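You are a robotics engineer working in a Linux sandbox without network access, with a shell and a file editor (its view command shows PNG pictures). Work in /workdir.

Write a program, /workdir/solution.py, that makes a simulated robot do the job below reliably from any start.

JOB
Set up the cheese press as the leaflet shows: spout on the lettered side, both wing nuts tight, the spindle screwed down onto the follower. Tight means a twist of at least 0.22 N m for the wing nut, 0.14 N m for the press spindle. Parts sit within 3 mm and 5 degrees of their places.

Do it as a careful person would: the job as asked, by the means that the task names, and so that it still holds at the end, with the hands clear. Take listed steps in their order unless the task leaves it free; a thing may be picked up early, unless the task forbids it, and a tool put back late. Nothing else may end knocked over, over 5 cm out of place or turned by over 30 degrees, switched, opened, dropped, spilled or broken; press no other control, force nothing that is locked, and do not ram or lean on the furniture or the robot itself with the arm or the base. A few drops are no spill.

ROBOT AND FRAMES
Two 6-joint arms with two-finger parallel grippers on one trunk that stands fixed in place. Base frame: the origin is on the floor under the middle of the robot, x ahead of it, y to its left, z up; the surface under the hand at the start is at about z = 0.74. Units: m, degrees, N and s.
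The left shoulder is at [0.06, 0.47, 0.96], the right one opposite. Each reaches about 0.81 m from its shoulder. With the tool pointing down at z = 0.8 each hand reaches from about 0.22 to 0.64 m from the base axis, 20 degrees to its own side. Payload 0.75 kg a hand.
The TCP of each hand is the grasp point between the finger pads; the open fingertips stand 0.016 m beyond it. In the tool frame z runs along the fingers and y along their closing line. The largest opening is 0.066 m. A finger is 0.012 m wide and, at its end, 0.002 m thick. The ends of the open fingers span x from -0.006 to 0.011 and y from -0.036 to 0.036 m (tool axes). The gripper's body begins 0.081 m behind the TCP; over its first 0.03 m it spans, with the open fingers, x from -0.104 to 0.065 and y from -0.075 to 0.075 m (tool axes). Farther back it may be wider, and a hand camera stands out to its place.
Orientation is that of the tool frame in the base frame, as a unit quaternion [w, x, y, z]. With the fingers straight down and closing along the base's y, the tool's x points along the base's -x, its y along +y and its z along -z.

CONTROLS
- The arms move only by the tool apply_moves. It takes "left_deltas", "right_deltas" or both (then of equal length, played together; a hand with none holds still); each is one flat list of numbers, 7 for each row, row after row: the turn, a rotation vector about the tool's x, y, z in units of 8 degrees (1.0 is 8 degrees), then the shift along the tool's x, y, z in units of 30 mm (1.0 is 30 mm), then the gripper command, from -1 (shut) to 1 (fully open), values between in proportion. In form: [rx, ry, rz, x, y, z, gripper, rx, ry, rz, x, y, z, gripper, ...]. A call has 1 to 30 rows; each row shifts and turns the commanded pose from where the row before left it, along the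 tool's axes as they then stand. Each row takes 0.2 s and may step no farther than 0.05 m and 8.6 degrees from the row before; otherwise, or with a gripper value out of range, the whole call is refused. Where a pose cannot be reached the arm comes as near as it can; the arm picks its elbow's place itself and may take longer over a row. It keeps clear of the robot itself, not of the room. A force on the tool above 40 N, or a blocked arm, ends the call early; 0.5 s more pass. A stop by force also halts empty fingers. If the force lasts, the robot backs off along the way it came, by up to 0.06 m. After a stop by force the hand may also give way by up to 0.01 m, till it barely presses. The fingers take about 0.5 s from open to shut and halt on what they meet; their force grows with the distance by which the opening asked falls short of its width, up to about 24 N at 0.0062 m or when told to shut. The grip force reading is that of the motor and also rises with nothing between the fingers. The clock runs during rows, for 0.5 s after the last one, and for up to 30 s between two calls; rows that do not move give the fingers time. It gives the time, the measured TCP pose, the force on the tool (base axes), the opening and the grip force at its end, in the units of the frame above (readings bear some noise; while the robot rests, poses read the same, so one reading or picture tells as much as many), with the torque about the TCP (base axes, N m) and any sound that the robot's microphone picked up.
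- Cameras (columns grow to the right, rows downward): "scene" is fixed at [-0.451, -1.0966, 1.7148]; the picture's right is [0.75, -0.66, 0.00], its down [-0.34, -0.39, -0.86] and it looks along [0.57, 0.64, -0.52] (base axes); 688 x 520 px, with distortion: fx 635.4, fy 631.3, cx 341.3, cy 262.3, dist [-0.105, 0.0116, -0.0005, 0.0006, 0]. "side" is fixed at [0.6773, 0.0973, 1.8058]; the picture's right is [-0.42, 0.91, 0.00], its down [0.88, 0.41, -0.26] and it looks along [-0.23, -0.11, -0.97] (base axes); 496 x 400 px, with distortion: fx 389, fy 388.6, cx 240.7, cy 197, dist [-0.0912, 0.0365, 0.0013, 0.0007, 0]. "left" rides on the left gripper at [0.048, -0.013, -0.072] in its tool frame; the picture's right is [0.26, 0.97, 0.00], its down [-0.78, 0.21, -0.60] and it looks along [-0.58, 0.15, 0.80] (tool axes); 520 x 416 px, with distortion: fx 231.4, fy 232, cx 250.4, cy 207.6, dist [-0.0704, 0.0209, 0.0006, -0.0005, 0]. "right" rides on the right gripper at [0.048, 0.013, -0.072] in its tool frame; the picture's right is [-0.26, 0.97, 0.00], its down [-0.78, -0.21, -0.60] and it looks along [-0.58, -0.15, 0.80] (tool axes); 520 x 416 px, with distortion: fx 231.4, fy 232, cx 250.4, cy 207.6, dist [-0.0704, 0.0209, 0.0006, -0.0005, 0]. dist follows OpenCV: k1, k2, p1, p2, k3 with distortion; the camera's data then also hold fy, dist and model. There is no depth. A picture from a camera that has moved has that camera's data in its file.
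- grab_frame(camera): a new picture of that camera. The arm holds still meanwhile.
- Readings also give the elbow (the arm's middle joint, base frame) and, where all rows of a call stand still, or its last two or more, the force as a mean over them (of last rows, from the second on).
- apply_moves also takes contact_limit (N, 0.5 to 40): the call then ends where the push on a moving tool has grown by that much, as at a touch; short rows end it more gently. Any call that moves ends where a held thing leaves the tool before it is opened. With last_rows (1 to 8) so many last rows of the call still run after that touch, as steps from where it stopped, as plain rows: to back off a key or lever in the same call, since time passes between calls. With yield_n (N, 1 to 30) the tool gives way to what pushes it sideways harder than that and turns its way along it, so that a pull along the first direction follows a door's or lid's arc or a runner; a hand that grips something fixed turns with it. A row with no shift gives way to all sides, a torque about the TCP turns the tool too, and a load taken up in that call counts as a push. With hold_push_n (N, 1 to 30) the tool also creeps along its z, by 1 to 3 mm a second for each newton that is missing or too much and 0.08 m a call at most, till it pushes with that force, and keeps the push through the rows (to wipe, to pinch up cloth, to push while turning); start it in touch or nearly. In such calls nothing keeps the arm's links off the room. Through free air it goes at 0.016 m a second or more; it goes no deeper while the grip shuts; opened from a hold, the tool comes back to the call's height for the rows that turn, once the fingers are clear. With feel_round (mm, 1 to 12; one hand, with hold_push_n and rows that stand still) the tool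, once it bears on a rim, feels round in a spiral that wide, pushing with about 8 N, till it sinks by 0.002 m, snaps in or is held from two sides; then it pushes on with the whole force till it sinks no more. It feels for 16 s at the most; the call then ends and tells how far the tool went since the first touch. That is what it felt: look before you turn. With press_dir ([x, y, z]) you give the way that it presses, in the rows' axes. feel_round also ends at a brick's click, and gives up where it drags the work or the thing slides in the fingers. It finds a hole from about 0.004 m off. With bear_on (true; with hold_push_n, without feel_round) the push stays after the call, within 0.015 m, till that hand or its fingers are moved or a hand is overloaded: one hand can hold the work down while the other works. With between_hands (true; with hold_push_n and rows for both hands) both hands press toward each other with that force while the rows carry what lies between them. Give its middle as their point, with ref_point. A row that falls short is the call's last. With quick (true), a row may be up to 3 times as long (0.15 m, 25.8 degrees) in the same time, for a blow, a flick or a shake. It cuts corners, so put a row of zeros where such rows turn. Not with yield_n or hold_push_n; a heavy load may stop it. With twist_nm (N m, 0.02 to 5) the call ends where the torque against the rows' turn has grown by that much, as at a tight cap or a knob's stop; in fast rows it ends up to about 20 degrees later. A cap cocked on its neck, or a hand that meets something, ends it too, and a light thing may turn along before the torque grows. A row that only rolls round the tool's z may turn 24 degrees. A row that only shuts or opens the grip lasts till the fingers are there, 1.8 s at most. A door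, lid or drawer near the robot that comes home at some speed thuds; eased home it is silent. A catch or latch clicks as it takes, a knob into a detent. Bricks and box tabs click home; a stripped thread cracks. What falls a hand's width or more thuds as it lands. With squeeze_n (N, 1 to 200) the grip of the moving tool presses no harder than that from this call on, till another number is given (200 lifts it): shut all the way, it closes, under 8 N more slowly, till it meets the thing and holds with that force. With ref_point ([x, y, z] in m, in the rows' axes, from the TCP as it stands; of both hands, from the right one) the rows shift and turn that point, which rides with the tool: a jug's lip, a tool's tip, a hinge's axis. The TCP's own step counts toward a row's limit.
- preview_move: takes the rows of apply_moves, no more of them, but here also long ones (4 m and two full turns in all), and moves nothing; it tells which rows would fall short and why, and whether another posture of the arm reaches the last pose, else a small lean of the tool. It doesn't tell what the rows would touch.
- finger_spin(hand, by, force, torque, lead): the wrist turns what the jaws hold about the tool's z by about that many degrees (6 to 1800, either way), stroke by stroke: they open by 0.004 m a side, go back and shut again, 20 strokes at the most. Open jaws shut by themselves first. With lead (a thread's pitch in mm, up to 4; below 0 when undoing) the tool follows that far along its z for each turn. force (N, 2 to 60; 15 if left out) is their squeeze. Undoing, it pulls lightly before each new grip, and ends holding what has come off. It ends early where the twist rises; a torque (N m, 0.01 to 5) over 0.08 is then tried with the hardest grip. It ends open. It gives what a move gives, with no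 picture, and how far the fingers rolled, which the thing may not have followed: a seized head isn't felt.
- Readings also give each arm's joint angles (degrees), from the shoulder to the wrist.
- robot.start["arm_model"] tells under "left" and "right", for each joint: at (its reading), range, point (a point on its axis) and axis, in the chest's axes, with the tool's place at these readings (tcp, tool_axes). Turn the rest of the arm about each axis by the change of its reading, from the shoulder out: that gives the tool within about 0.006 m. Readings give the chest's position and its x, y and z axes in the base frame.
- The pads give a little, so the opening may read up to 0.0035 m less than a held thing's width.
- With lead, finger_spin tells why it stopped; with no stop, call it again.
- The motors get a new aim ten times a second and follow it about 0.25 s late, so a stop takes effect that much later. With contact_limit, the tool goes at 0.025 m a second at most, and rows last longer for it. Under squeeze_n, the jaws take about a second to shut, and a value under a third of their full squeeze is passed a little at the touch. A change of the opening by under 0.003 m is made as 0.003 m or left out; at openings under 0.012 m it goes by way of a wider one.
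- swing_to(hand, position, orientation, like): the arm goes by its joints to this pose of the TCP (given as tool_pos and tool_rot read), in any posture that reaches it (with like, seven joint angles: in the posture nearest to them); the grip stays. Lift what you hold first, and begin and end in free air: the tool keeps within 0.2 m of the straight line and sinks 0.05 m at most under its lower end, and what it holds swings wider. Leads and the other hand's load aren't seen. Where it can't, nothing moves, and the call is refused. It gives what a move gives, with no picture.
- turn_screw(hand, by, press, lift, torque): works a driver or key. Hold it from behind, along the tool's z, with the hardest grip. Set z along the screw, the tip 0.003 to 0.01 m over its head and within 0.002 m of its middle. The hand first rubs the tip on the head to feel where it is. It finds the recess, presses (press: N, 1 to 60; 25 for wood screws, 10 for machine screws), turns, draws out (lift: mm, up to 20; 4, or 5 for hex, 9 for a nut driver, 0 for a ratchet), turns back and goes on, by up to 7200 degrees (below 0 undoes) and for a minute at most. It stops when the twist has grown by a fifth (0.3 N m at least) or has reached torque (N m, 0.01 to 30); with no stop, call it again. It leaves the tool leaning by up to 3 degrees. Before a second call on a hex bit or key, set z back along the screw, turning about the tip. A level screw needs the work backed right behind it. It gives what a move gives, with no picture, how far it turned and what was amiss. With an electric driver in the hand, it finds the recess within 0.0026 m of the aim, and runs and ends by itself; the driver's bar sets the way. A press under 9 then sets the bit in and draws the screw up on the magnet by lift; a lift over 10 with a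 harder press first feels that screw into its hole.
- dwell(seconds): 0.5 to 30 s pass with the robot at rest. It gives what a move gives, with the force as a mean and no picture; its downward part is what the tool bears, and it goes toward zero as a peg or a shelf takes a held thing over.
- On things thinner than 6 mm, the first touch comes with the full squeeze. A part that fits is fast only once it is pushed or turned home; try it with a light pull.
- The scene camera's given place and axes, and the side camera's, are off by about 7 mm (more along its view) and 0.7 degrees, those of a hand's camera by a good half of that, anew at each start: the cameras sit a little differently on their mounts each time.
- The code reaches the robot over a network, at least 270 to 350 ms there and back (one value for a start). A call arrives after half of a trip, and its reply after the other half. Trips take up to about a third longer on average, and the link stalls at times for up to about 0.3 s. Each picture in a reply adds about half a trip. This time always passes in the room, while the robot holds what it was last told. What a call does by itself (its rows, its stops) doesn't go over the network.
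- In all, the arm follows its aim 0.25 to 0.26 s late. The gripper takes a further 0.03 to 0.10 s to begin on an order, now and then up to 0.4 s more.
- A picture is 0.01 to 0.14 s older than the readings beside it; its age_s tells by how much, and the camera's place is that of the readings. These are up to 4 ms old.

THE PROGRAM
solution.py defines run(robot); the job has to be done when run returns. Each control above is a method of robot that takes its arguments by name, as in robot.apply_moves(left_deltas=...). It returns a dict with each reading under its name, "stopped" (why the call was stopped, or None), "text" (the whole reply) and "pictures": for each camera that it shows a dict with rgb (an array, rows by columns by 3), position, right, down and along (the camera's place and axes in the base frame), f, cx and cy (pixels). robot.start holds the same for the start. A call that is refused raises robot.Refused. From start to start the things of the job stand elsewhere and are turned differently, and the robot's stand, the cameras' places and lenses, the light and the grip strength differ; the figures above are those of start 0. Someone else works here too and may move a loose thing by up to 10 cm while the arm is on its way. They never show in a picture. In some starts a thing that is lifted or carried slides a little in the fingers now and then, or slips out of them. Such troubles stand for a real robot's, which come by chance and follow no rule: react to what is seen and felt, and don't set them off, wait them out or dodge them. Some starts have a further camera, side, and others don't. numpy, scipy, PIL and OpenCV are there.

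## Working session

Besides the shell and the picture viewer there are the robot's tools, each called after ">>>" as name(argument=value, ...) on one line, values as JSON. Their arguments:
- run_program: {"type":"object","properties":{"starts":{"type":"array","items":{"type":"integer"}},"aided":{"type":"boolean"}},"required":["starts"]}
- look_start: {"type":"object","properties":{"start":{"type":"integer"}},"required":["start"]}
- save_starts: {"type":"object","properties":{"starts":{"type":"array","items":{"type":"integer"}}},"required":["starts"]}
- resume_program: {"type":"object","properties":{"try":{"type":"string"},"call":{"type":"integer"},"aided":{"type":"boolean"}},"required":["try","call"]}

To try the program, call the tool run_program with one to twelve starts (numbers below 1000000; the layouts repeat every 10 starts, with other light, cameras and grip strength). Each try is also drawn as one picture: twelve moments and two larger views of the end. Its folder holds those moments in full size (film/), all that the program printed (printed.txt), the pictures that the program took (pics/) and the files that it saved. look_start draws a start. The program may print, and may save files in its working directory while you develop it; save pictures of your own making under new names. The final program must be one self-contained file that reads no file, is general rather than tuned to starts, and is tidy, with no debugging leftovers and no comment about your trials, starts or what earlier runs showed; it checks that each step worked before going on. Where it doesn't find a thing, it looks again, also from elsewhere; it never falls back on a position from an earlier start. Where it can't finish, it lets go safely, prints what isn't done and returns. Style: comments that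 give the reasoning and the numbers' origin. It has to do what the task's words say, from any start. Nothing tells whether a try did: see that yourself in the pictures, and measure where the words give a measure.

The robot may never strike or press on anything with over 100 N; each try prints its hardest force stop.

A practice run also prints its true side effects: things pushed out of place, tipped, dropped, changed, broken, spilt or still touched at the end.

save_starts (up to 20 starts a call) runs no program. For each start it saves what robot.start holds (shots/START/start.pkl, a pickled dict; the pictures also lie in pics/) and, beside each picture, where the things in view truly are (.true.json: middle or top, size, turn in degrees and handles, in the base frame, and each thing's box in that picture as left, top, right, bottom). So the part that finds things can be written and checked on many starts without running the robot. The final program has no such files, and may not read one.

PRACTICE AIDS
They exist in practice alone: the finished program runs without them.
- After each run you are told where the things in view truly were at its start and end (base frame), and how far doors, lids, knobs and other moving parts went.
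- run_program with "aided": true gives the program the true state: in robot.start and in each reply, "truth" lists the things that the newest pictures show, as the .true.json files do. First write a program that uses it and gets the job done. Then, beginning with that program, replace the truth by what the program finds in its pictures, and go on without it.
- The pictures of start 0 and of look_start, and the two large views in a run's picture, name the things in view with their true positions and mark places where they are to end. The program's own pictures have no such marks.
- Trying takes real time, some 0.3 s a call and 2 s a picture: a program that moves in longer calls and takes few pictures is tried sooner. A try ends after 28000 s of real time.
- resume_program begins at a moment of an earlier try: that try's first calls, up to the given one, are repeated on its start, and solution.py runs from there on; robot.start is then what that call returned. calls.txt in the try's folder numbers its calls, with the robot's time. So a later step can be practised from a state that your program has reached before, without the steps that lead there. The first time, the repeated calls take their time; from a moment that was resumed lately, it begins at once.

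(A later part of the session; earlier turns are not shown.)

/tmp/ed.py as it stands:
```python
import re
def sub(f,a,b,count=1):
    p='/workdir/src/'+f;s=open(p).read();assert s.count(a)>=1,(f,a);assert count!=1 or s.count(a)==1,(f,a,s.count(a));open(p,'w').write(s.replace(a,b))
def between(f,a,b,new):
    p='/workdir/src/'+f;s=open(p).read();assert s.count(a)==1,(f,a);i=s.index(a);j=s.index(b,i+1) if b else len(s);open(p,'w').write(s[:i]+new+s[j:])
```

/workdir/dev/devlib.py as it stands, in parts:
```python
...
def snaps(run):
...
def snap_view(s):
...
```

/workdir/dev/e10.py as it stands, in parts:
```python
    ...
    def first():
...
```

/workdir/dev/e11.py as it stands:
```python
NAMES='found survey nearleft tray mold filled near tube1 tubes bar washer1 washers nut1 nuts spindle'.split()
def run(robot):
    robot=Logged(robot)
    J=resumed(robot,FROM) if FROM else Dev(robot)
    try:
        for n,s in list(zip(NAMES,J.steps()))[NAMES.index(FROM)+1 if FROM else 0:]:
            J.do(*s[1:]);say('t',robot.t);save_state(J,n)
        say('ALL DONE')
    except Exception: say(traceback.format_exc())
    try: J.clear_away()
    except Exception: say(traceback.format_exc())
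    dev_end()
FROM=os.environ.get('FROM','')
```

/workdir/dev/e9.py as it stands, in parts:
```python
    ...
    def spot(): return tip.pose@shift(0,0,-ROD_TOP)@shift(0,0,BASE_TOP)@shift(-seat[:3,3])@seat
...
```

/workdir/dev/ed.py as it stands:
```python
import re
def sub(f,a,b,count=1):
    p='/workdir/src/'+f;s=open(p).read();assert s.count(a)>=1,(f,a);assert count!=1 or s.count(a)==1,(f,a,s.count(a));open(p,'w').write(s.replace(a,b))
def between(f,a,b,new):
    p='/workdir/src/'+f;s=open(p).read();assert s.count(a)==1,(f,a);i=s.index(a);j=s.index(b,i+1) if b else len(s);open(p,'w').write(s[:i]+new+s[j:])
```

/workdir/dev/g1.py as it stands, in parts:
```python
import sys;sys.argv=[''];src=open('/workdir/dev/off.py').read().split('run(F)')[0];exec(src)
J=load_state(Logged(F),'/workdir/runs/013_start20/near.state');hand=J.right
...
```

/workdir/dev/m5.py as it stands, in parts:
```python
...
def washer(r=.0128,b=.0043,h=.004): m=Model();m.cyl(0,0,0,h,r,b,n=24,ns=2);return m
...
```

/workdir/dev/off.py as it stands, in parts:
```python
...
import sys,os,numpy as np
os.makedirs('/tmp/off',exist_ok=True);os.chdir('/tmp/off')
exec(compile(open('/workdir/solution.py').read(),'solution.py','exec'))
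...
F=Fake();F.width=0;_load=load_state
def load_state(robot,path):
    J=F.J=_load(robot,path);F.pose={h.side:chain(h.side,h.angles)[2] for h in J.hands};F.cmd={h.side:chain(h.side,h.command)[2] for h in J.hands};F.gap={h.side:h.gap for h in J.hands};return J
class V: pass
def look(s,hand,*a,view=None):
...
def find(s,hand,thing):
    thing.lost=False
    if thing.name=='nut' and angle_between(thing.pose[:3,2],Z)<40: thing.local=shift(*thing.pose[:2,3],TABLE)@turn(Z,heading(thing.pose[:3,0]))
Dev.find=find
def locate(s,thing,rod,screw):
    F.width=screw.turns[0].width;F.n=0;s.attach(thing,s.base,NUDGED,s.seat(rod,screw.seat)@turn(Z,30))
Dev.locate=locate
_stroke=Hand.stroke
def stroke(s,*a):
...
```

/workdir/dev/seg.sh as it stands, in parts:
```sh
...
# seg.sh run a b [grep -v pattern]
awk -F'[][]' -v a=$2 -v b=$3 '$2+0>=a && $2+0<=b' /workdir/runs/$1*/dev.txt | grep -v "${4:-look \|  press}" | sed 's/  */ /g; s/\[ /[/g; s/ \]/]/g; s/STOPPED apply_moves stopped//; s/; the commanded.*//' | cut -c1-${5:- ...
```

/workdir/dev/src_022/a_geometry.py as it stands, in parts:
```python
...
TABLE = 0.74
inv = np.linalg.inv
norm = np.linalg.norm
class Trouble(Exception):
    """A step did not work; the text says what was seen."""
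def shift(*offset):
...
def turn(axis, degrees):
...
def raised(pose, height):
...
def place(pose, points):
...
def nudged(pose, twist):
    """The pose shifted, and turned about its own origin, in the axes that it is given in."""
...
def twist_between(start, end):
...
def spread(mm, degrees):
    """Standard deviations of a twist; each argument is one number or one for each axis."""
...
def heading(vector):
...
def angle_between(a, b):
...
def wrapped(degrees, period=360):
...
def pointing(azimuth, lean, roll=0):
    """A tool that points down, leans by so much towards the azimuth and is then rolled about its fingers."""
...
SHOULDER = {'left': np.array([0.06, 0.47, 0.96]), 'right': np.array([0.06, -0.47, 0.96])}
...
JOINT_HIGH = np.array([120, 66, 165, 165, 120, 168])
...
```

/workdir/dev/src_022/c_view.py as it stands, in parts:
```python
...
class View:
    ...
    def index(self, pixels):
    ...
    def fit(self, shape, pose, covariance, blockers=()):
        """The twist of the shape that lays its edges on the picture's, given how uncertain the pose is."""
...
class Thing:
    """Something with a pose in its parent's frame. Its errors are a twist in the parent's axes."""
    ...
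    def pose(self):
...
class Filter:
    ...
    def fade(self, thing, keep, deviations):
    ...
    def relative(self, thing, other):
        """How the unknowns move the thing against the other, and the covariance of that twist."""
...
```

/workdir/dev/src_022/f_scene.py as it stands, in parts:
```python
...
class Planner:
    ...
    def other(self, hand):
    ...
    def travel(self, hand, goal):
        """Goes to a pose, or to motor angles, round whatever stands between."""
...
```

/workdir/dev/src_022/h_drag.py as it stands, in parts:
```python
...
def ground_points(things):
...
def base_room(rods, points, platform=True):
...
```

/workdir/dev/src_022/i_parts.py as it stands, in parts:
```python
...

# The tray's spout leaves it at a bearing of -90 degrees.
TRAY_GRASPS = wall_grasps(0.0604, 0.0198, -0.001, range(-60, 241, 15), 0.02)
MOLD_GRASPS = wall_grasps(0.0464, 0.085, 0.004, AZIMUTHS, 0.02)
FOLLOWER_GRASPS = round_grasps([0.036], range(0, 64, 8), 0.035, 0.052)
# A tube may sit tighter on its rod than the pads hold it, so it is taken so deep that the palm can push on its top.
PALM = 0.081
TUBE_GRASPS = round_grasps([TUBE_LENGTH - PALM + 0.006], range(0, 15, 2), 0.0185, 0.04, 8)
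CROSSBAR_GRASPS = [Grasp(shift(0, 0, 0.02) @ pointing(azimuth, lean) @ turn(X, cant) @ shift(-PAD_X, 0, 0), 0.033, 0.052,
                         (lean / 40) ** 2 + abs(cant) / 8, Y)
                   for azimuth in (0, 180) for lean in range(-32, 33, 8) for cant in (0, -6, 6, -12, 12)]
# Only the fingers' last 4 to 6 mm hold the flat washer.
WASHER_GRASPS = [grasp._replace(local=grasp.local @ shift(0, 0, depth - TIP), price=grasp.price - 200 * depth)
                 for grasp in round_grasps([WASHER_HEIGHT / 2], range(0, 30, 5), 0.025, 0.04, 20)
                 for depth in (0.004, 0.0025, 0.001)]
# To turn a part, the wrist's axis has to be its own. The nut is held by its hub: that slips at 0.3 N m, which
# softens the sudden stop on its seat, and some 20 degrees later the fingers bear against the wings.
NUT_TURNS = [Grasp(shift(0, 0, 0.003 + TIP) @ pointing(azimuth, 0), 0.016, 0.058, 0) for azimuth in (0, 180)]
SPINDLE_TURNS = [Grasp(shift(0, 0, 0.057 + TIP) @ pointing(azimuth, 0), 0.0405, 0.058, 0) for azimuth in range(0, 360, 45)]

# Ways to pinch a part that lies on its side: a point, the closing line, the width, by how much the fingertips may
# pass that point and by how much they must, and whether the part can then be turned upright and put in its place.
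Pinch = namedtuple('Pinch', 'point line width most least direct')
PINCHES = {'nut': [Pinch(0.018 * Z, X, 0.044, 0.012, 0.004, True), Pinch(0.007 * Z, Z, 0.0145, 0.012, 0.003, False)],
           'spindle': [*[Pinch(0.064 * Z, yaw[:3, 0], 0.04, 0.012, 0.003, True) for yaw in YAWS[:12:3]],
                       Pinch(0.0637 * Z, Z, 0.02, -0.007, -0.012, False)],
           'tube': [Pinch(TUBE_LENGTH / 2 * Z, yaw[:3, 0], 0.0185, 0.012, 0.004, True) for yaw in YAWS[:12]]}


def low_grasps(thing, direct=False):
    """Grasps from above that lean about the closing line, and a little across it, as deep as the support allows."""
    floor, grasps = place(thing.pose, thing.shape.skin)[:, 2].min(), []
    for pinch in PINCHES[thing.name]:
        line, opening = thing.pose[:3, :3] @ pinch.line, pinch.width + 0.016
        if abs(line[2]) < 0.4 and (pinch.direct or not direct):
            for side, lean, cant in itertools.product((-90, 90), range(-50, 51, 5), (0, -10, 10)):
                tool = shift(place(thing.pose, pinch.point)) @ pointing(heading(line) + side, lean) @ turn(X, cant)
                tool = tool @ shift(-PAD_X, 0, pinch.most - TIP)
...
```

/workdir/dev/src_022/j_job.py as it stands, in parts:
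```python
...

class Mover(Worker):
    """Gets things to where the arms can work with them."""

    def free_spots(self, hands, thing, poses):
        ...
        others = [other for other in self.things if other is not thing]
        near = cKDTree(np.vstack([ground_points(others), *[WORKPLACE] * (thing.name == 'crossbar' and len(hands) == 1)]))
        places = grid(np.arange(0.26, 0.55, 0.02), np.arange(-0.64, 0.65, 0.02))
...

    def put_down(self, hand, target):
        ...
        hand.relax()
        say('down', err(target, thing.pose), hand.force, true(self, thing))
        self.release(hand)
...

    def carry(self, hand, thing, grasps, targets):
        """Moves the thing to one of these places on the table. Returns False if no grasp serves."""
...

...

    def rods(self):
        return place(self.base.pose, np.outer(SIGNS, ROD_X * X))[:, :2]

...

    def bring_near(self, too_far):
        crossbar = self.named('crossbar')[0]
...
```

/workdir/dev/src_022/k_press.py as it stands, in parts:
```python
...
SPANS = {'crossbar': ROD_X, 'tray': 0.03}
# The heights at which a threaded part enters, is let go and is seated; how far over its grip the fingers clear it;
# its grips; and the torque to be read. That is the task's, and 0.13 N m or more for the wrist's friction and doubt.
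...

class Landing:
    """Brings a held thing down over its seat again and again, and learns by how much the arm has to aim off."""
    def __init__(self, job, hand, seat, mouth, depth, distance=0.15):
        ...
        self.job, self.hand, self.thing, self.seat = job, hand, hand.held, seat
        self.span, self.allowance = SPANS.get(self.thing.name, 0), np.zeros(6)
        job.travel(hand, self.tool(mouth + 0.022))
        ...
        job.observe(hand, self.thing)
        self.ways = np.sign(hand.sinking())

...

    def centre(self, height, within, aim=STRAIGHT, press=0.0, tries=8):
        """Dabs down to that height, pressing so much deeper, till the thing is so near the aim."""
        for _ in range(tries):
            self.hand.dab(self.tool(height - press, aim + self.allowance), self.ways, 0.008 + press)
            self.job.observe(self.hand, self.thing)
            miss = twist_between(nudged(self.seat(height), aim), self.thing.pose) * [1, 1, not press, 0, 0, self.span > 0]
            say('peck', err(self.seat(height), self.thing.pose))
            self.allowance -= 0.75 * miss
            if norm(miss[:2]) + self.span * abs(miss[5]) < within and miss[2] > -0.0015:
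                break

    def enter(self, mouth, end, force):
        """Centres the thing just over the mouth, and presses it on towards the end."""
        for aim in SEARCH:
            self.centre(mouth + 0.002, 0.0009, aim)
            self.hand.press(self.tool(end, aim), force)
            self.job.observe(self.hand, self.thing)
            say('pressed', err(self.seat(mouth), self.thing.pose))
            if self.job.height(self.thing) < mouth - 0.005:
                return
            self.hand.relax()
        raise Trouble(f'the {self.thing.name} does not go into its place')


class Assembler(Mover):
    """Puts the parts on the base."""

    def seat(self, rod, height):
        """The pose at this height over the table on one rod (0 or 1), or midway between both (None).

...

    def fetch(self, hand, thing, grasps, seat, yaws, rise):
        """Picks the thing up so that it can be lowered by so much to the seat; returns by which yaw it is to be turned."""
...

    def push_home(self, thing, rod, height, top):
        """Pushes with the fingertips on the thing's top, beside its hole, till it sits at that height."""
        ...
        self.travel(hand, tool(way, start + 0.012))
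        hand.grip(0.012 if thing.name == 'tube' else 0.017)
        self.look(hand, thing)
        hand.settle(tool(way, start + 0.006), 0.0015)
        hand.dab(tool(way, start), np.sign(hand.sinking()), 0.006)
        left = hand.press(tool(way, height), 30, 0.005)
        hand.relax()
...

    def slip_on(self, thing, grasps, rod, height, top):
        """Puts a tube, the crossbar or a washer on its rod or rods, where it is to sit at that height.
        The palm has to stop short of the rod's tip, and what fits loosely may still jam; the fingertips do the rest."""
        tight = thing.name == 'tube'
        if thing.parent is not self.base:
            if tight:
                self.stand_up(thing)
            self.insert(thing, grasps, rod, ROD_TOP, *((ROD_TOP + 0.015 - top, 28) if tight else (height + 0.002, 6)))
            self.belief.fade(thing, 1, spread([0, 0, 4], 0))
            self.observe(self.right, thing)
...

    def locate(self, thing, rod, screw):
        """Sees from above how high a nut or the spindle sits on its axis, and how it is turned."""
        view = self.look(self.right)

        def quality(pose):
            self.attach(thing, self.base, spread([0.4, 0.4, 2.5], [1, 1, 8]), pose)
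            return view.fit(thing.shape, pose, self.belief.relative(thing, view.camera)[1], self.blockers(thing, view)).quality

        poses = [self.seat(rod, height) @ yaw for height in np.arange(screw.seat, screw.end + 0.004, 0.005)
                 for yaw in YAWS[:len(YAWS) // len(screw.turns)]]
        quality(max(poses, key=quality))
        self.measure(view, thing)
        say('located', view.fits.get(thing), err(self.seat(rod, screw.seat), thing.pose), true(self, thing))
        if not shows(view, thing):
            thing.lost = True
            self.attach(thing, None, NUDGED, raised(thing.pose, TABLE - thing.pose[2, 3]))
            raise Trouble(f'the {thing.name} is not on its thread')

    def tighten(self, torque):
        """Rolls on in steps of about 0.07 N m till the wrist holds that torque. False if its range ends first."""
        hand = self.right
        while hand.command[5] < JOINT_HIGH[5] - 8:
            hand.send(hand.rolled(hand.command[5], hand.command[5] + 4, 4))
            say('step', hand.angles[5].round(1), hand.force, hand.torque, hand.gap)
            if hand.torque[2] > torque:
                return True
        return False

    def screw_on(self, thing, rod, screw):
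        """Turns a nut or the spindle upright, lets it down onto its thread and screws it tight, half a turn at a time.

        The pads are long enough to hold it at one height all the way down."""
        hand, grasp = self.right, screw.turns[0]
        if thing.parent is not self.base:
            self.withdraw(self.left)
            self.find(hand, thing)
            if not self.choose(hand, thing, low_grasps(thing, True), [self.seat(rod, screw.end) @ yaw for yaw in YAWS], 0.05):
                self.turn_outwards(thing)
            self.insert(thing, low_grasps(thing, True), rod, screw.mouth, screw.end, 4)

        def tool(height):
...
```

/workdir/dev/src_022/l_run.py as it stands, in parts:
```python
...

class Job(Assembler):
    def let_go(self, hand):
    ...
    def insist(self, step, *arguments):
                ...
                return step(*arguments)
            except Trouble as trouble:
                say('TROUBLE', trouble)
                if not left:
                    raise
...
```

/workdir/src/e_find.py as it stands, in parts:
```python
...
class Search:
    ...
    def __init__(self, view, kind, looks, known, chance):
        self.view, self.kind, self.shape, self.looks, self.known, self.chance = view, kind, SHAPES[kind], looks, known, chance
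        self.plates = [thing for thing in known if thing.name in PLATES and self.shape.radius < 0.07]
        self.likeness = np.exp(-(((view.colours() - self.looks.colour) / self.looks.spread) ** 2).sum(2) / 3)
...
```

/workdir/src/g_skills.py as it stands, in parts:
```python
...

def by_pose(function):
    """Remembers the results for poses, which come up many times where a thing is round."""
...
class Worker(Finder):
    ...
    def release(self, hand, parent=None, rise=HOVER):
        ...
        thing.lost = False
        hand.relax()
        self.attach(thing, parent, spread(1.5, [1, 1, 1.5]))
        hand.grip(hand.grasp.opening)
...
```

```bash
cd /workdir/dev; python3 - <<'E'
from ed import *
f='i_parts.py'
between(f,"# The tray's spout leaves it","def low_grasps(",'''# A tube may sit tighter on its rod than the pads hold it, so it is taken so deep that the palm can push on its top.
PALM = 0.081
GRASPS = {
    # The tray's spout leaves it at a bearing of -90 degrees.
    'tray': wall_grasps(0.0604, 0.0198, -0.001, range(-60, 241, 15), 0.02),
    'mold': wall_grasps(0.0464, 0.085, 0.004, AZIMUTHS, 0.02),
    'follower': round_grasps([0.036], range(0, 90, 8), 0.035, 0.052),
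    'tube': round_grasps([TUBE_LENGTH - PALM + 0.006], range(0, 15, 2), 0.0185, 0.04, 8),
    'crossbar': [Grasp(shift(0, 0, 0.02) @ pointing(azimuth, lean) @ turn(X, cant) @ shift(-PAD_X, 0, 0), 0.033, 0.052,
                       (lean / 40) ** 2 + abs(cant) / 8, Y)
                 for azimuth in (0, 180) for lean in range(-32, 33, 8) for cant in (0, -6, 6, -12, 12)],
    # Only the fingers' last 4 to 6 mm hold the flat washer.
    'washer': [grasp._replace(local=grasp.local @ shift(0, 0, depth - TIP), price=grasp.price - 200 * depth)
               for grasp in round_grasps([WASHER_HEIGHT / 2], range(0, 30, 5), 0.025, 0.04, 20)
               for depth in (0.004, 0.0025, 0.001)]}
# To turn a part, the wrist's axis has to be its own. A firm grip that is a millimetre off would shake the base and
# what lies on it. So the fingers stay 2.5 mm off the nut's hub and push its wings, and only just hold the knob.
NUT_TURNS = [Grasp(shift(0, 0, 0.006 + TIP) @ pointing(azimuth, 0), 0.022, 0.058, 0) for azimuth in (0, 180)]
SPINDLE_TURNS = [Grasp(shift(0, 0, 0.057 + TIP) @ pointing(azimuth, 0), 0.039, 0.058, 0) for azimuth in range(0, 360, 45)]

# Ways to pinch a part that lies on its side: a point, the closing line, the width, by how much the fingertips may
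# pass that point and by how much they must, and whether the part can then be turned upright and put in its place.
Pinch = namedtuple('Pinch', 'point line width most least direct', defaults=[False])
PINCHES = {'nut': [Pinch(0.018 * Z, X, 0.044, 0.012, 0.004, True), Pinch(0.007 * Z, Z, 0.0145, 0.012, 0.003)],
           'spindle': [*[Pinch(0.064 * Z, yaw[:3, 0], 0.04, 0.012, 0.003, True) for yaw in YAWS[:12:3]],
                       Pinch(0.0637 * Z, Z, 0.02, -0.007, -0.012)],
           'tube': [Pinch(TUBE_LENGTH / 2 * Z, yaw[:3, 0], 0.0185, 0.012, 0.004) for yaw in YAWS[:12]],
           'crossbar': [Pinch(0.01 * Z, Z, 0.02, -0.002, -0.008), Pinch(0.01 * Z, Y, 0.033, 0.002, -0.003)],
           'tray': [Pinch(np.array([0, -0.088, 0.011]), X, 0.026, 0.008, 0.002)]}


''')
between(f,"def low_grasps(",None,'''def grasps_of(thing, direct=False):
    """The thing's own grasps, and pinches from above that lean about their closing line and a little across it."""
    floor, grasps = place(thing.pose, thing.shape.skin)[:, 2].min(), list(GRASPS.get(thing.name, []))
    for pinch in PINCHES.get(thing.name, []):
        line, opening = thing.pose[:3, :3] @ pinch.line, pinch.width + 0.016
        if abs(line[2]) < 0.4 and (pinch.direct or not direct and (lies(thing) or not GRASPS.get(thing.name))):
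            for side, lean, cant in itertools.product((-90, 90), range(-50, 51, 5), (0, -10, 10)):
                tool = shift(place(thing.pose, pinch.point)) @ pointing(heading(line) + side, lean) @ turn(X, cant)
                tool, fingers = tool @ shift(-PAD_X, 0, pinch.most - TIP), fingers_shape(opening)
                back = max(0, floor + 0.0012 - place(tool, fingers.skin)[:, 2].min()) / -tool[2, 2]
                local, askew = inv(thing.pose) @ tool @ shift(0, 0, -back), norm(np.cross(line, tool[:3, 1]))
                if pinch.most - back - askew * pinch.width / 2 > pinch.least and thing.shape.distance(place(local, fingers.skin)) > 0:
                    grasps.append(Grasp(local, pinch.width, opening, 0.5 * (not pinch.direct) + (lean / 50) ** 2 + 3 * askew, pinch.line))
    return grasps


''')
sub('g_skills.py',"def by_pose(function):",'''def lies(thing):
    return angle_between(thing.pose[:3, 2], Z) > 30


def by_pose(function):''')

f='j_job.py'
sub(f,'''

class Mover(Worker):''','''
# The tilts at which a fallen thing may be let go, the best first. From these it drops onto its foot; from the last
# one, a crossbar that lay upside down drops onto its side.
RIGHTING = {'tube': (0,), 'mold': (0, 30), 'follower': (0, 30, 55), 'tray': (30, 60), 'crossbar': (30, 45, 115)}
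# The hand that sets each part in its place is the right one, but for these.
LEFT_PARTS = 'tray', 'mold', 'follower'


class Mover(Worker):''')
sub(f,"*[WORKPLACE] * (thing.name == 'crossbar' and len(hands) == 1)]","*[WORKPLACE] * (len(hands) == 1)]")
sub(f,'''        hand.relax()
        say('down',''','''        say('down',''')
between(f,"    def carry(","    def rods(",'''    def hand_for(self, thing):
        return self.left if thing.name in LEFT_PARTS else self.right

    def better_places(self, hands, thing):
        """Yields lists of places for the thing: upright if it lies, and else with its foot pointing away from the arm."""
        for tilt in RIGHTING.get(thing.name, ()) * bool(lies(thing)):
            yield self.free_spots(hands, thing, [yaw @ turn(X, sign * tilt) for sign in SIGNS for yaw in YAWS[::2]])
        shoulder = SHOULDER[hands[-1].side]
        yield [spot for spot in self.free_spots(hands, thing, [yaw @ thing.pose for yaw in YAWS])
               if not lies(thing) or abs(wrapped(heading(-spot[:3, 2]) - heading(spot[:3, 3] - shoulder))) < 50]

    def carry(self, hands, thing):
        """The first of the hands moves the thing to a better place for all of them. False if no grasp serves."""
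        grasps = grasps_of(thing)
        for spots in self.better_places(hands, thing):
            if choice := self.choose(hands[0], thing, grasps, spots):
                self.take(hands[0], thing, choice[0])
                self.put_down(hands[0], choice[1])
                return True
        return False

    def rearrange(self, thing):
        """Lays a thing down beside the arm that will need it; if need be, the other one passes it over."""
        hand = self.hand_for(thing)
        if not (self.carry([hand], thing) or self.carry([self.other(hand), hand], thing) and self.carry([hand], thing)):
            raise Trouble(f'no grasp for the {thing.name}')

''')
between(f,"    def bring_near(",None,'''    def plan(self, too_far, kinds):
        """Pulls for the base as if these kinds of things were gone: a cost, the pulls, and what has to go first.

        Putting a thing aside has to gain 5 mm."""
        loose = [thing for thing in self.things if not thing.parent and thing is not self.base]
        gone = [thing for thing in loose if thing.name in kinds]
        laden = any(thing.parent is self.base for thing in self.things)
        pulls = plan_drags(self.rods(), ground_points([thing for thing in loose if thing not in gone]), too_far, laden,
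                           functools.partial(self.pull, ignore=gone))
        swept = np.vstack([self.rods()[None], *[way for _, way in pulls]])
        in_the_way = [thing for thing in gone if pulls and base_room(swept, ground_points([thing]), False).min() < 0.02]
        if pulls and not self.pull(*pulls[0], ignore=in_the_way):
            in_the_way = gone
        say('plan', kinds, too_far(swept[-1:]), [(int(k), way[-1].mean(0).round(3)) for k, way in pulls], [t.name for t in in_the_way])
        return too_far(swept[-1:])[0] + 0.005 * sum(thing.name in LEFT_PARTS for thing in in_the_way), pulls, in_the_way

    def bring_near(self, too_far):
        """Drags the base to where the arms reach it, planning anew after each pull."""
        crossbar = self.named('crossbar')[0]
        if norm((crossbar.pose[:3, 3] - SHOULDER['right'])[:2]) > 0.5:
            self.rearrange(crossbar)
        for _ in range(16):
            _, pulls, in_the_way = min((self.plan(too_far, kinds) for kinds in (['crossbar'], ['crossbar', *LEFT_PARTS])),
                                       key=lambda plan: plan[0])
            if not pulls:
                return
            if in_the_way:
                self.rearrange(in_the_way[0])
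            else:
                self.drag(*pulls[0])


''')

f='k_press.py'
between(f,"# The heights at which a threaded part","class Landing",'''# The heights at which a threaded part enters, is let go and is seated; its grips; the degrees of a stroke; and the
# torque to be read, which is the task's and 0.13 N m or more for the wrist's friction and doubt. The nut's stroke is
# half a turn and the fingers' play; the knob is taken anew at right angles, which centres the hand both ways.
Screw = namedtuple('Screw', 'mouth end seat turns stroke torque')
NUT = Screw(ROD_TOP, 0.195, WASHER_TOP, NUT_TURNS, 180 + 45, 0.36)
SPINDLE = Screw(BAR_TOP, 0.155, CURD_TOP + 0.045, SPINDLE_TURNS, 270, 0.27)
# The wrist's roll at the end of a stroke, which leaves 55 degrees for tightening, and how far over their grip the
# fingers clear a part that is not yet screwed down.
STROKE_END, SCREW_HOVER = 105, 0.034


''')
sub(f,"self.span, self.allowance = SPANS.get(self.thing.name, 0), np.zeros(6)","self.span, self.allowance, self.gain = SPANS.get(self.thing.name, 0), np.zeros(6), 1")
sub(f,"self.ways = np.sign(hand.sinking())","self.ways = hand.ways()")
between(f,"    def centre(","class Assembler",'''    def centre(self, height, within, aim=STRAIGHT, press=0.0, tries=8):
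        """Dabs down to that height, pressing so much deeper, till the thing is so near the aim.

        The motors' readings tell how the arm misses; the pictures then correct where seat and thing are."""
        def miss():
            return twist_between(nudged(self.seat(height), aim), self.thing.pose) * [1, 1, not press, 0, 0, self.span > 0]

        for _ in range(tries):
            self.hand.dab(self.tool(height - press, aim + self.allowance), self.ways, 0.008 + press)
            self.allowance, self.gain = self.allowance - self.gain * miss(), 0.5
            self.job.observe(self.hand, self.thing)
            say('peck', err(self.seat(height), self.thing.pose))
            if norm(miss()[:2]) + self.span * abs(miss()[5]) < within and miss()[2] > -0.0015:
                break

    def enter(self, mouth):
        """Centres the thing just over the mouth and starts it in, so gently that a miss does not shift it in the fingers."""
        for aim in SEARCH:
            self.centre(mouth + 0.002, 0.0009, aim)
            self.hand.press(self.tool(mouth - 0.009, aim), 3)
            self.job.observe(self.hand, self.thing)
            say('pressed', err(self.seat(mouth), self.thing.pose))
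            if self.job.height(self.thing) < mouth - 0.005:
                return
            self.hand.relax()
        raise Trouble(f'the {self.thing.name} does not go into its place')


''')
between(f,"    def fetch(","    def push_home(",'''    def fetch(self, thing, seat, yaws, rise):
        """Picks the thing up so that it can be lowered by so much to the seat; returns by which yaw it is to be turned."""
        hand = self.hand_for(thing)
        for left in reversed(range(4)):
            if choice := self.choose(hand, thing, grasps_of(thing, direct=True), [seat @ yaw for yaw in yaws], rise):
                self.take(hand, thing, choice[0])
                return inv(seat) @ choice[1]
            if left:
                self.rearrange(thing)
        raise Trouble(f'no grasp takes the {thing.name} to its place')

    def set_in(self, thing, yaws, height, mouth):
        """The left hand lowers a part with a loose fit into the middle of the base.

        At first it has to be within two thirds of what the task allows; that leaves a third for the measurement."""
        hand = self.left
        for share in (0.67, 0.8, 1):
            yaw = self.fetch(thing, self.base.pose @ shift(0, 0, height), yaws, mouth - height + 0.025)
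            landing = Landing(self, hand, lambda level: self.base.pose @ shift(0, 0, level) @ yaw, mouth, 0.03, 0.2)
            landing.centre(mouth + 0.002, 0.0012, tries=5)
            landing.centre(height, 0.0008, press=0.002, tries=6)
            self.release(hand, self.base)
            self.observe(hand, thing)
            miss = twist_between(shift(0, 0, height), thing.local)
            askew = max(angle_between(thing.pose[:3, 2], Z), abs(np.degrees(miss[5])) * (len(yaws) == 1))
            say('seated', thing.name, err(shift(0, 0, height), thing.local), true(self, thing))
            # Little of the follower shows in the mold, but once it is in there, the wall holds it within 1.3 mm.
            if max(norm(miss[:2]) / 0.003, miss[2] / 0.004, askew / 5) < (2 if thing.name == 'follower' else share):
                return
        raise Trouble(f'the {thing.name} sits {1000 * norm(miss[:3]):.1f} mm and {askew:.0f} degrees off')

    def insert(self, thing, rod, mouth, end, force):
        """The right hand starts a thing into its seat, takes it down towards the end with up to that force and lets go."""
        hand = self.right
        yaw = self.fetch(thing, self.seat(rod, end), YAWS[::12 if thing.name == 'crossbar' else 1], mouth - end + 0.026)
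        landing = Landing(self, hand, lambda level: self.seat(rod, level) @ yaw, mouth, mouth - end)
        landing.enter(mouth)
        # From here on the thing cannot fall off, whatever happens to the grip.
        with contextlib.suppress(Trouble):
            hand.press(landing.tool(end), force, pivot=self.seat(rod, mouth - 0.025)[:3, 3])
            self.observe(hand, thing)
        self.release(hand, self.base, mouth - self.height(thing) + 0.026)

''')
sub(f,"hand.grip(0.012 if thing.name == 'tube' else 0.017)","hand.grip(0.014 if thing.name == 'tube' else 0.017)")
sub(f,"hand.dab(tool(way, start), np.sign(hand.sinking()), 0.006)","hand.dab(tool(way, start), hand.ways(), 0.006)")
sub(f,"left = hand.press(tool(way, height), 30, 0.005)","left = hand.press(tool(way, height), 32, 0.005, self.seat(rod, start + top - 0.025)[:3, 3])")
sub(f,"def slip_on(self, thing, grasps, rod, height, top):","def slip_on(self, thing, rod, height, top):")
between(f,"        tight = thing.name == 'tube'","            self.belief.fade(thing, 1, spread([0, 0, 4], 0))",'''        if thing.parent is not self.base:
            self.insert(thing, rod, ROD_TOP, *((ROD_TOP + 0.015 - top, 32) if thing.name == 'tube' else (height + 0.002, 8)))
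''')
between(f,"    def locate(",None,'''    def locate(self, thing, rod, screw):
        """Sees from above how high a nut or the spindle sits on its axis and how it is turned. False if it is not there."""
        view = self.look(self.right, self.base)

        def quality(pose):
            self.attach(thing, self.base, spread([0.4, 0.4, 2.5], [1, 1, 8]), pose)
            return view.fit(thing.shape, pose, self.belief.relative(thing, view.camera)[1], self.blockers(thing, view)).quality

        poses = [self.seat(rod, height) @ yaw for height in np.arange(screw.seat, screw.end + 0.004, 0.005)
                 for yaw in YAWS[:len(YAWS) // len(screw.turns)]]
        quality(max(poses, key=quality))
        self.measure(view, thing)
        say('located', view.fits.get(thing), err(self.seat(rod, screw.seat), thing.pose), true(self, thing))
        return view.fits.get(thing, 0) > thing.shape.trust

    def straddle(self, thing, rod, screw):
        """Brings the open fingers down round a nut or the spindle, with the wrist in the middle of a stroke."""
        hand = self.right

        def tool(height):
            seat = self.seat(rod, screw.seat + height)
            tools = [seat @ turn(Z, heading((inv(seat) @ thing.pose)[:3, 0])) @ each.local for each in screw.turns]
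            return min(tools, key=lambda tool: 360 if hand.aim(tool) is None else abs(hand.aim(tool)[5] + 20))

        self.withdraw(self.left)
        for _ in range(3):
            self.travel(hand, tool(SCREW_HOVER))
            if self.locate(thing, rod, screw):
                hand.move(tool(SCREW_HOVER))
                hand.move(tool(0.012))
                self.look(hand)
                hand.settle(tool(0), 0.001)
                return
            self.look_at(hand, self.base)
        thing.lost = True
        self.attach(thing, None, NUDGED, raised(thing.pose, TABLE - thing.pose[2, 3]))
        raise Trouble(f'the {thing.name} is not on its thread')

    def tighten(self, torque):
        """Rolls on in steps of about 0.1 N m till the wrist holds that torque. False if its range ends first."""
        hand = self.right
        while hand.torque < torque and hand.command[5] < JOINT_HIGH[5] - 8:
            hand.roll(hand.command[5] + 2.5, 2.5)
            say('step', hand.angles[5].round(1), hand.force, round(hand.torque, 2), hand.gap)
        return hand.torque >= torque

    def screw_down(self, thing, screw):
        """Turns stroke by stroke till the twist rises, and then tightens.

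        A stop comes 0.25 s late, so the way forward is slow. The pads are long enough to stay at one height."""
        hand, grasp = self.right, screw.turns[0]
        for _ in range(30):
            hand.grip(grasp.width)
            if hand.gap > grasp.width + 0.006:
                raise Trouble(f'the fingers closed to only {hand.gap * 1000:.1f} mm on the {thing.name}')
            stopped = hand.roll(STROKE_END, 6, twist_nm=0.1)
            say('stroke', hand.angles[5].round(1), hand.force, round(hand.torque, 2), hand.gap, err(thing.pose, hand.pose)[:18], true(self, thing))
            tight = (stopped or hand.torque > 0.12) and self.tighten(screw.torque)
            hand.relax(keep=0.5)
            hand.grip(grasp.opening)
            if tight:
                return
            hand.roll(hand.command[5] - screw.stroke, 24)
        raise Trouble(f'the {thing.name} turns without getting tight')

    def screw_on(self, thing, rod, screw):
        """Turns a nut or the spindle upright, lets it down onto its thread and screws it tight."""
        hand = self.right
        if thing.parent is not self.base:
            self.withdraw(self.left)
            self.find(hand, thing)
            self.insert(thing, rod, screw.mouth, screw.end, 4)
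        self.straddle(thing, rod, screw)
        self.screw_down(thing, screw)
        hand.move(raised(hand.pose, SCREW_HOVER))
        hand.grip(FULL_GAP)
        self.locate(thing, rod, screw)
        self.watch(hand, thing.pose[:3, 3], 0.15, [hand.pose])
        self.belief.fade(thing, 1, spread([0, 0, 2], 0))
        self.observe(hand, thing)
        if self.height(thing) > screw.seat + 0.005:
            raise Trouble(f'the {thing.name} is stuck {1000 * (self.height(thing) - screw.seat):.0f} mm too high')


''')
f='l_run.py'
for k in ('TRAY','MOLD','FOLLOWER','TUBE','CROSSBAR','WASHER'): sub(f,f' {k}_GRASPS,','')
E
cd ..; sh dev/build.sh dev/e11.py; grep -n "_GRASPS\|low_grasps\|hover\b" src/*.py dev/tail.py; sed -i '/^_stroke=/,/^Hand.stroke=stroke/d' dev/off.py; python3 - <<'E'
s=open('/workdir/dev/off.py').read()
s=s.replace("s.seat(rod,screw.seat)@turn(Z,30))\n","s.seat(rod,screw.seat)@turn(Z,30));return True\n").replace("F.width=screw.turns[0].width;F.n=0","F.width=0;F.n=0")
s=s.replace("run(F);","""_roll=Hand.roll
def roll(s,*a,**k):
    F.n+=bool(k);r=_roll(s,*a,**k);return 'twist' if F.n>2 else r
Hand.roll=roll
run(F);""")
s=s.replace("    thing.lost=False\n","    thing.lost=False\n    if thing.name in RIGHTING and angle_between(thing.pose[:3,2],Z)<62: thing.local=shift(*thing.pose[:2,3],TABLE)@turn(Z,heading(thing.pose[:3,0]))\n")
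s=s.replace("return J\nclass V","exec(os.environ.get('PRE',''),globals(),dict(J=J));return J\nclass V")
open('/workdir/dev/off.py','w').write(s)
E
(FROM=near STATE=/workdir/runs/022_start47/near.state python3 dev/off.py 100000 | grep -v "  press\|  at \|peck" | cut -c1-150 | tail -70)
```

```text
[2] TAKE tube right lean 4 [ 21.8819  54.2849  52.602    5.0241  70.3243 -39.3175]
[9] took 0.0185 [ 0.  0. -0.] [0. 0. 0.]
[17] pressed [ -0.   0. -10.] [0. 0. 0.]
[48] seated tube [-0.  -0.   0.3] [-0. -0. 60.] -
[48] t 0
[48] CHECKPOINT tube1 call 48
[50] TAKE tube right lean 6 [28.5915 61.7416 37.9679  3.025  74.8528 -6.8799]
[56] took 0.0185 [ 0.  0. -0.] [ 0. -0. -0.]
[63] pressed [ -0.   0. -10.] [0. 0. 0.]
[94] seated tube [-0.  -0.  -0.3] [-0. -0. 30.] -
[94] t 0
[94] CHECKPOINT tubes call 94
[95] TAKE crossbar right lean 0 [-12.8378  35.1835  99.44     2.2332  45.8615 -13.0141]
[102] took 0.033 [ 0.  0. -0.] [-0. -0.  0.]
[109] pressed [-0.   0.  -9.9] [ 0.  0. -0.]
[118] seated crossbar [0. 0. 1.] [ -0.1  -0.1 180. ] -
[118] t 0
[118] CHECKPOINT bar call 118
[119] TAKE washer right lean 0 [28.0856 39.0833 87.2997  2.0654 54.0978 20.2763]
[125] took 0.025 [-0.  0. -0.] [ 0. -0.  0.]
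[133] pressed [ -0.   0. -10.] [-0.  0. -0.]
[139] seated washer [-0.  0.  1.] [-0.  0. -0.] -
[139] t 0
[139] CHECKPOINT washer1 call 139
[140] TAKE washer right lean 5 [  33.8524   46.9506   71.7881    5.9724   65.3362 -138.4072]
[147] took 0.025 [ 0. -0. -0.] [-0. -0. -0.]
[154] pressed [ -0.   0. -10.] [0. 0. 0.]
[168] seated washer [-0.   0.  -0.3] [   0.     0.1 -120. ] -
[168] t 0
[168] CHECKPOINT washers call 168
[169] TAKE nut right lean 10 [ 19.628   33.6859 104.0675   5.4626  52.3907  11.1888]
[175] took 0.044 [-0.   0.3 -0. ] [-1.7  0.  -0.3]
[182] pressed [ 0.   0.  -9.5] [ 0. -0. -0.]
[196] stroke 105.0 [0 0 0] 0.0 0.022 [-1.   0.4 22.2] [ -
[202] stroke 105.0 [0 0 0] 0.0 0.022 [-1.   0.4 22.2] [ -
[208] stroke 105.0 [0 0 0] 0.5 0.022 [-1.   0.4 22.2] [ -
[214] t 0
[214] CHECKPOINT nut1 call 214
[216] TAKE nut right lean 10 [  5.4919  49.6043  71.0481   9.6362  51.9073 -41.0952]
[222] took 0.044 [ 0.   0.4 -0. ] [-2.4  0.   0.4]
[230] pressed [ 0.   0.  -9.5] [-0.  0.  0.]
[244] stroke 105.0 [0 0 0] 0.0 0.022 [-0.1  0.  22.2] [ -
[250] stroke 105.0 [0 0 0] 0.0 0.022 [-0.1  0.  22.2] [ -
[256] stroke 105.0 [0 0 0] 0.5 0.022 [-0.1  0.  22.2] [ -
[262] t 0
[262] CHECKPOINT nuts call 262
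[264] TAKE spindle right lean 10 [   2.1712   38.4627   91.8998   14.5795   52.8848 -111.6507]
[270] took 0.04 [ 0.  -0.3 -0. ] [ 3.7 -0.  -0.6]
[277] pressed [  0.   0. -10.] [-0. -0.  0.]
[290] stroke 105.0 [0 0 0] 0.0 0.039 [-0.7  0.3 73.3] [ -
[296] stroke 105.0 [0 0 0] 0.0 0.039 [-0.7  0.3 73.3] [ -
[302] stroke 105.0 [0 0 0] 0.5 0.039 [-0.7  0.4 73.3] [ -
[308] t 0
[308] CHECKPOINT spindle call 308
[308] ALL DONE
[311] end 60 s real 60 cpu
```

```bash
cd /workdir; cat > dev/fall.sh <<'E'
#!/bin/sh
# fall.sh FROM RUN kind tilt yaw x y upto
FROM=$1 STATE=/workdir/runs/$2/$1.state PRE="t=[t for t in J.named('$3') if not t.parent][0];P=turn(Z,$5)@turn(X,$4);t.local=shift($6,$7,TABLE-place(P,t.shape.skin)[:,2].min())@P;NAMES[NAMES.index('$8')+1:]=[]" python3 dev/off.py 100000 | grep "TAKE\|TROUBLE\|found\|CHECK\|Error\|end\|plan" | cut -c1-110 | tr '\n' ';' | sed 's/  */ /g'; echo
E
(sh dev/fall.sh tubes 022_start47 crossbar 90 -6 .483 -.583 bar; sh dev/fall.sh tubes 022_start47 crossbar -90 -6 .483 -.583 bar;  sh dev/fall.sh tubes 022_start47 crossbar 180 40 .40 -.55 bar;  sh dev/fall.sh near 022_start47 tube 90 200 .40 -.45 tube1 ) > /tmp/a.txt 2>&1 &
(sh dev/fall.sh mold 022_start47 follower 126.7 30 .45 .35 filled; sh dev/fall.sh tray 022_start47 mold 90 130 .42 .30 mold; sh dev/fall.sh nearleft 022_start47 tray 180 130 .42 .22 tray ) > /tmp/b.txt 2>&1; wait; cat /tmp/a.txt /tmp/b.txt
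```

```text
[1] TAKE crossbar right lean 10 [-21.8119 35.9449 94.8821 14.6292 53.0647 -24.0878];[15] found 0 [ 0.4175 -0.524[13] TAKE follower left lean 8 [-12.649 33.5609 99.0404 -10.2117 48.2872 98.4;[37] CHECKPOINT bar call 37;[39] end 6 s real 6 cpu;
grep: (standard input): binary file matches

[1] TAKE crossbar right lean 5 [-11.4183 25.9597 117.3338 -3.7007 40.6744 -47.1444];[14] found 180 [ 0.4 -0.52 0.758] -;[14] TAKE crossbar right lean 5 [-11.4245 25.9162 118.0452 7.1951 40.4896 34.1191];[26] found 180 [ 0.46 -0.54 0.758] -;[26] TAKE crossbar right lean 0 [-10.771 31.6285 106.0657 2.2429 42.8273 8.6884];[38] found 180 [ 0.46 -0.56 0.758] -;[38] TROUBLE no grasp takes the crossbar to its place;[38] TAKE crossbar right lean 0 [-13.3962 32.1278 105.0467 2.2393 43.3478 -8.9372];[50] found 180 [ 0.48 -0.54 0.758] -;[50] TAKE crossbar right lean 0 [-10.4071 34.1366 100.967 2.2459 45.4206 24.0524];[62] found 180 [ 0.48 -0.56 0.758] -;[62] TAKE crossbar right lean 0 [-12.817 34.6664 99.8909 2.2393 45.9691 -8.3579];[74] found 180 [ 0.48 -0.56 0.758] -;[74] TROUBLE no grasp takes the crossbar to its place;[74] TAKE crossbar right lean 0 [-12.817 34.6656 99.8905 2.2393 45.9702 -8.3583];[86] found 180 [ 0.48 -0.56 0.758] -;[86] TAKE crossbar right lean 0 [-12.817 34.6648 99.8905 2.2393 45.971 -8.3587];[98] found 180 [ 0.48 -0.56 0.7581] -;[98] TAKE crossbar right lean 0 [-12.817 34.664 99.8905 2.2393 45.9719 -8.3592];[110] found 180 [ 0.48 -0.56 0.7581] -;[110] TROUBLE no grasp takes the crossbar to its place;[110] TAKE crossbar right lean 0 [-12.817 34.6631 99.8905 2.2393 45.9727 -8.3596];[122] found 180 [ 0.48 -0.56 0.7581] -;[122] TAKE crossbar right lean 0 [-12.817 34.6623 99.8905 2.2393 45.9736 -8.36 ];[134] found 180 [ 0.48 -0.56 0.7581] -;[134] TAKE crossbar right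 lean 0 [-12.817 34.6614 99.8905 2.2393 45.9744 -8.3604];[146] found 180 [ 0.48 -0.56 0.7581] -;[146] TROUBLE no grasp takes the crossbar to its place;[146] TAKE crossbar right lean 0 [-12.817 34.6606 99.8905 2.2393 45.9753 -8.3609];[158] found 180 [ 0.48 -0.56 0.7581] -;[158] TAKE crossbar right lean 0 [-12.817 34.6598 99.8905 2.2393 45.9761 -8.3613];[170] found 180 [ 0.48 -0.56 0.7581] -;[170] TAKE crossbar right lean 0 [-12.817 34.6589 99.8905 2.2393 45.977 -8.3617];[182] found 180 [ 0.48 -0.56 0.7581] -;[182] TROUBLE no grasp takes the crossbar to its place;[183] end 134 s real 133 cpu;
[2] TAKE tube right lean 30 [ 31.3387 28.4705 123.6151 -42.0544 44.6411 -42.1932];[16] found 0 [ 0.42 -0.46 0.74] -;[16] TAKE tube right lean 2 [ 0.1881 21.5654 117.8661 5.2996 41.0335 -92.7515];[63] CHECKPOINT tube1 call 63;[66] end 15 s real 16 cpu;
[1] TAKE crossbar right lean 10 [-21.8119 35.9449 94.8821 14.6292 53.0647 -24.0878];[15] found 0 [ 0.4175 -0.524[13] TAKE follower left lean 8 [-12.649 33.5609 99.0404 -10.2117 48.2872 98.4;[29] CHECKPOINT filled call 29;[31] end 6 s real 7 cpu;[37] CHECKPOINT bar call 37;[39] end 6 s real 6 cpu;
[1] TAKE mold left lean 71 [ 5.4226 51.299 83.0157 -62.5894 89.9935 22.4304];[16] CHECKPOINT mold call 16;[19] end 3 s real 4 cpu;
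[1] TAKE tray left lean 25 [-58.6547 37.3183 101.373 33.2763 50.3553 56.8919];[15] found 0 [0.401 0.2817 0.74 ] -;[15] TAKE tray left lean 0 [-37.3372 26.4341 117.3128 0.4312 36.3881 21.48 ];[31] CHECKPOINT tray call 31;[34] end 8 s real 8 cpu;
```

```bash
cd /workdir/dev; python3 - <<'E'
from top import *
S=snaps('022_start43');J=load('/workdir/runs/022_start43/tubes.state');bar=J.named('crossbar')[0]
for s in S:
    if s['call'] in (615,619,630,632,634,694,696,698):
        v=snap_view(s);known=[Thing(n,SHAPES[n],None,P) for n,P,_ in s['things'] if n not in('crossbar','tip')]
        F=Search(v,'crossbar',fallen_looks('crossbar'),known,np.random.default_rng(0)).sightings(resting_slack(2))
        for f in F[:2]:
            P=v.camera.pose@f.local;o=[]
            for Q in (P,P@shift(0,0,BAR_HEIGHT)@turn(X,180)):
                a=angle_between(Q[:3,2],v.eye-Q[:3,3])
                if a<90: fit=v.fit(FLANGE,Q,np.diag(spread(.7,.5)**2));o=[round(a),fit.points,round(fit.quality,2),round(norm(v.eye-Q[:3,3]),2)]
            print(s['call'],round(f.merit,2),place(P,SHAPES['crossbar'].middle).round(3),round(angle_between(P[:3,2],Z)),round(heading(P[:3,0])),o)
        if not F: print(s['call'],'none')
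E
```

```text
615 2.1 [ 0.48  -0.559  0.749] 0 0 [21, 34, np.float64(1.0), np.float64(0.14)]
615 2.07 [ 0.48  -0.559  0.749] 0 -180 [21, 34, np.float64(1.0), np.float64(0.14)]
619 2.05 [ 0.479 -0.559  0.749] 1 0 [24, 34, np.float64(1.0), np.float64(0.12)]
619 1.68 [ 0.458 -0.558  0.75 ] 2 -180 [15, 34, np.float64(0.09), np.float64(0.11)]
630 2.07 [ 0.481 -0.587  0.757] 90 -5 [73, 34, np.float64(0.53), np.float64(0.28)]
630 1.75 [ 0.523 -0.591  0.757] 90 -6 [73, 34, np.float64(0.5), np.float64(0.28)]
632 2.22 [ 0.481 -0.587  0.757] 90 -6 [69, 34, np.float64(0.62), np.float64(0.41)]
632 2.21 [ 0.481 -0.587  0.757] 90 -6 [69, 34, np.float64(0.62), np.float64(0.41)]
634 2.18 [ 0.466 -0.585  0.758] 86 174 [86, 34, np.float64(1.0), np.float64(0.33)]
634 2.16 [ 0.468 -0.585  0.758] 86 174 [87, 34, np.float64(1.0), np.float64(0.33)]
```

```bash
cd /workdir; sed -i "s#os.makedirs('/tmp/off',exist_ok=True);os.chdir('/tmp/off')#import tempfile;os.chdir(tempfile.mkdtemp(prefix='off'))#" dev/off.py; cd dev; python3 - <<'E'
from ed import *
sub('j_job.py',"""            yield self.free_spots(hands, thing, [yaw @ turn(X, sign * tilt) for sign in SIGNS for yaw in YAWS[::2]])
""","""            spots = self.free_spots(hands, thing, [yaw @ turn(X, sign * tilt) for sign in SIGNS for yaw in YAWS[::2]])
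            # The steeper the tilt, the more room the lower finger needs.
            yield [raised(spot, 0.0001 * tilt) for spot in spots]
""")
E
cd ..; sh dev/build.sh dev/e11.py; (sh dev/fall.sh tubes 022_start47 crossbar 180 40 .40 -.55 bar | cut -c1-700;  sh dev/fall.sh tubes 022_start47 crossbar -90 -6 .483 -.583 bar ) > /tmp/a.txt 2>&1 &
FROM=survey STATE=/workdir/runs/022_start48/survey.state PRE="NAMES[NAMES.index('filled')+1:]=[]" python3 dev/off.py 100000 | grep "TAKE\|TROUBLE\|found\|CHECK\|Error\|end\|plan" | cut -c1-250| sed 's/  */ /g'; wait; cat /tmp/a.txt
```

```text
[0] plan ['crossbar'] [0.0287] [(0, array([0.442, 0.002])), (0, array([ 0.365, -0.136])), (1, array([ 0.299, -0.09 ]))] ['crossbar']
[0] plan ['crossbar', 'tray', 'mold', 'follower'] [0.0241] [(0, array([0.35 , 0.029])), (1, array([ 0.369, -0.056]))] ['tray', 'crossbar']
[2] TAKE crossbar right lean 0 [ 53.5884 40.8254 88.1452 -1.5336 50.6091 -30.6221]
[16] found 0 [ 0.48 -0.58 0.74] -
[16] plan ['crossbar'] [0.0287] [(0, array([0.442, 0.002])), (0, array([ 0.365, -0.136])), (1, array([ 0.299, -0.09 ]))] []
[16] plan ['crossbar', 'tray', 'mold', 'follower'] [0.0241] [(0, array([0.35 , 0.029])), (1, array([ 0.369, -0.056]))] ['tray']
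[30] plan ['crossbar'] [0.0289] [(0, array([ 0.365, -0.136])), (1, array([ 0.299, -0.09 ]))] []
[30] plan ['crossbar', 'tray', 'mold', 'follower'] [0.0243] [(0, array([0.385, 0.017])), (1, array([ 0.365, -0.059]))] ['tray']
[44] plan ['crossbar'] [0.0279] [(1, array([ 0.298, -0.09 ]))] []
[44] plan ['crossbar', 'tray', 'mold', 'follower'] [0.0279] [(1, array([ 0.298, -0.09 ]))] []
[58] plan ['crossbar'] [0.0264] [] []
[58] plan ['crossbar', 'tray', 'mold', 'follower'] [0.0264] [] []
[58] CHECKPOINT nearleft call 58
[59] TAKE tray left lean 0 [-49.5058 28.5136 113.3212 1.5933 37.7134 2.5638]
[71] found 0 [0.5286 0.5205 0.74 ] -
[71] TAKE tray left lean 0 [-1.7654 39.3396 91.3407 1.6617 48.8079 5.2418]
[88] CHECKPOINT tray call 88
[89] TAKE mold left lean 16 [ -18.948 21.1093 112.2073 21.5977 51.3611 -115.5082]
[109] CHECKPOINT mold call 109
[111] TAKE follower left lean 40 [ -28.006 45.7073 85.3892 56.4815 45.8412 -105.5969]
[128] CHECKPOINT filled call 128
[131] end 61 s real 65 cpu
[1] TAKE crossbar right lean 10 [-17.1188 28.5284 112.8346 9.8085 47.8146 -63.0935];[14] found 115 [ 0.4 -0.551 0.7734] -;[15] TROUBLE no grasp for the crossbar;[15] TROUBLE no grasp for the crossbar;[15] TROUBLE no grasp for the crossbar;[15] TROUBLE no grasp for the crossbar;[15] TROUBLE no grasp for the crossbar;[15] end 14 s real 13 cpu;
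[1] TAKE crossbar right lean 10 [ -9.5709 33.8244 99.0137 -11.1672 48.0637 5.1682];[14] found 0 [ 0.4575 -0.5443 0.74 ] -;[14] TAKE crossbar right lean 0 [-11.5011 31.7138 106.5228 2.2449 42.2835 17.9549];[37] CHECKPOINT bar call 37;[39] end 4 s real 5 cpu;
```

```bash
cd /workdir/dev; python3 - <<'E'
from ed import *
sub('j_job.py',"has to gain 5 mm","has to gain 3 mm")
sub('j_job.py',"+ 0.005 * sum(","+ 0.003 * sum(")
sub('e_find.py',"if thing.name in PLATES and self.shape.radius < 0.07]","if thing.name in PLATES and (self.shape.radius < 0.07 or looks.tumble)]")
sub('l_run.py',"""            except Trouble as trouble:
                say('TROUBLE', trouble)
""","""            except FAULTS as trouble:
                say('TROUBLE', trouble, '' if isinstance(trouble, Trouble) else traceback.format_exc())
""")
sub('l_run.py',"""            with contextlib.suppress(Trouble):
                action(hand)""","""            with contextlib.suppress(*FAULTS):
                action(hand)""")
sub('l_run.py',"    except Trouble as trouble:\n        print","    except FAULTS as trouble:\n        print")
sub('l_run.py',"class Job(Assembler):","""# A scene that is not as it should be can also leave a search or a fit with nothing to work on.
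FAULTS = Trouble, ArithmeticError, LookupError, TypeError, ValueError, cv2.error


class Job(Assembler):""")
E
cd ..; sh dev/build.sh dev/e11.py; cp -r src dev/src_024
```

```text
(no output)
```

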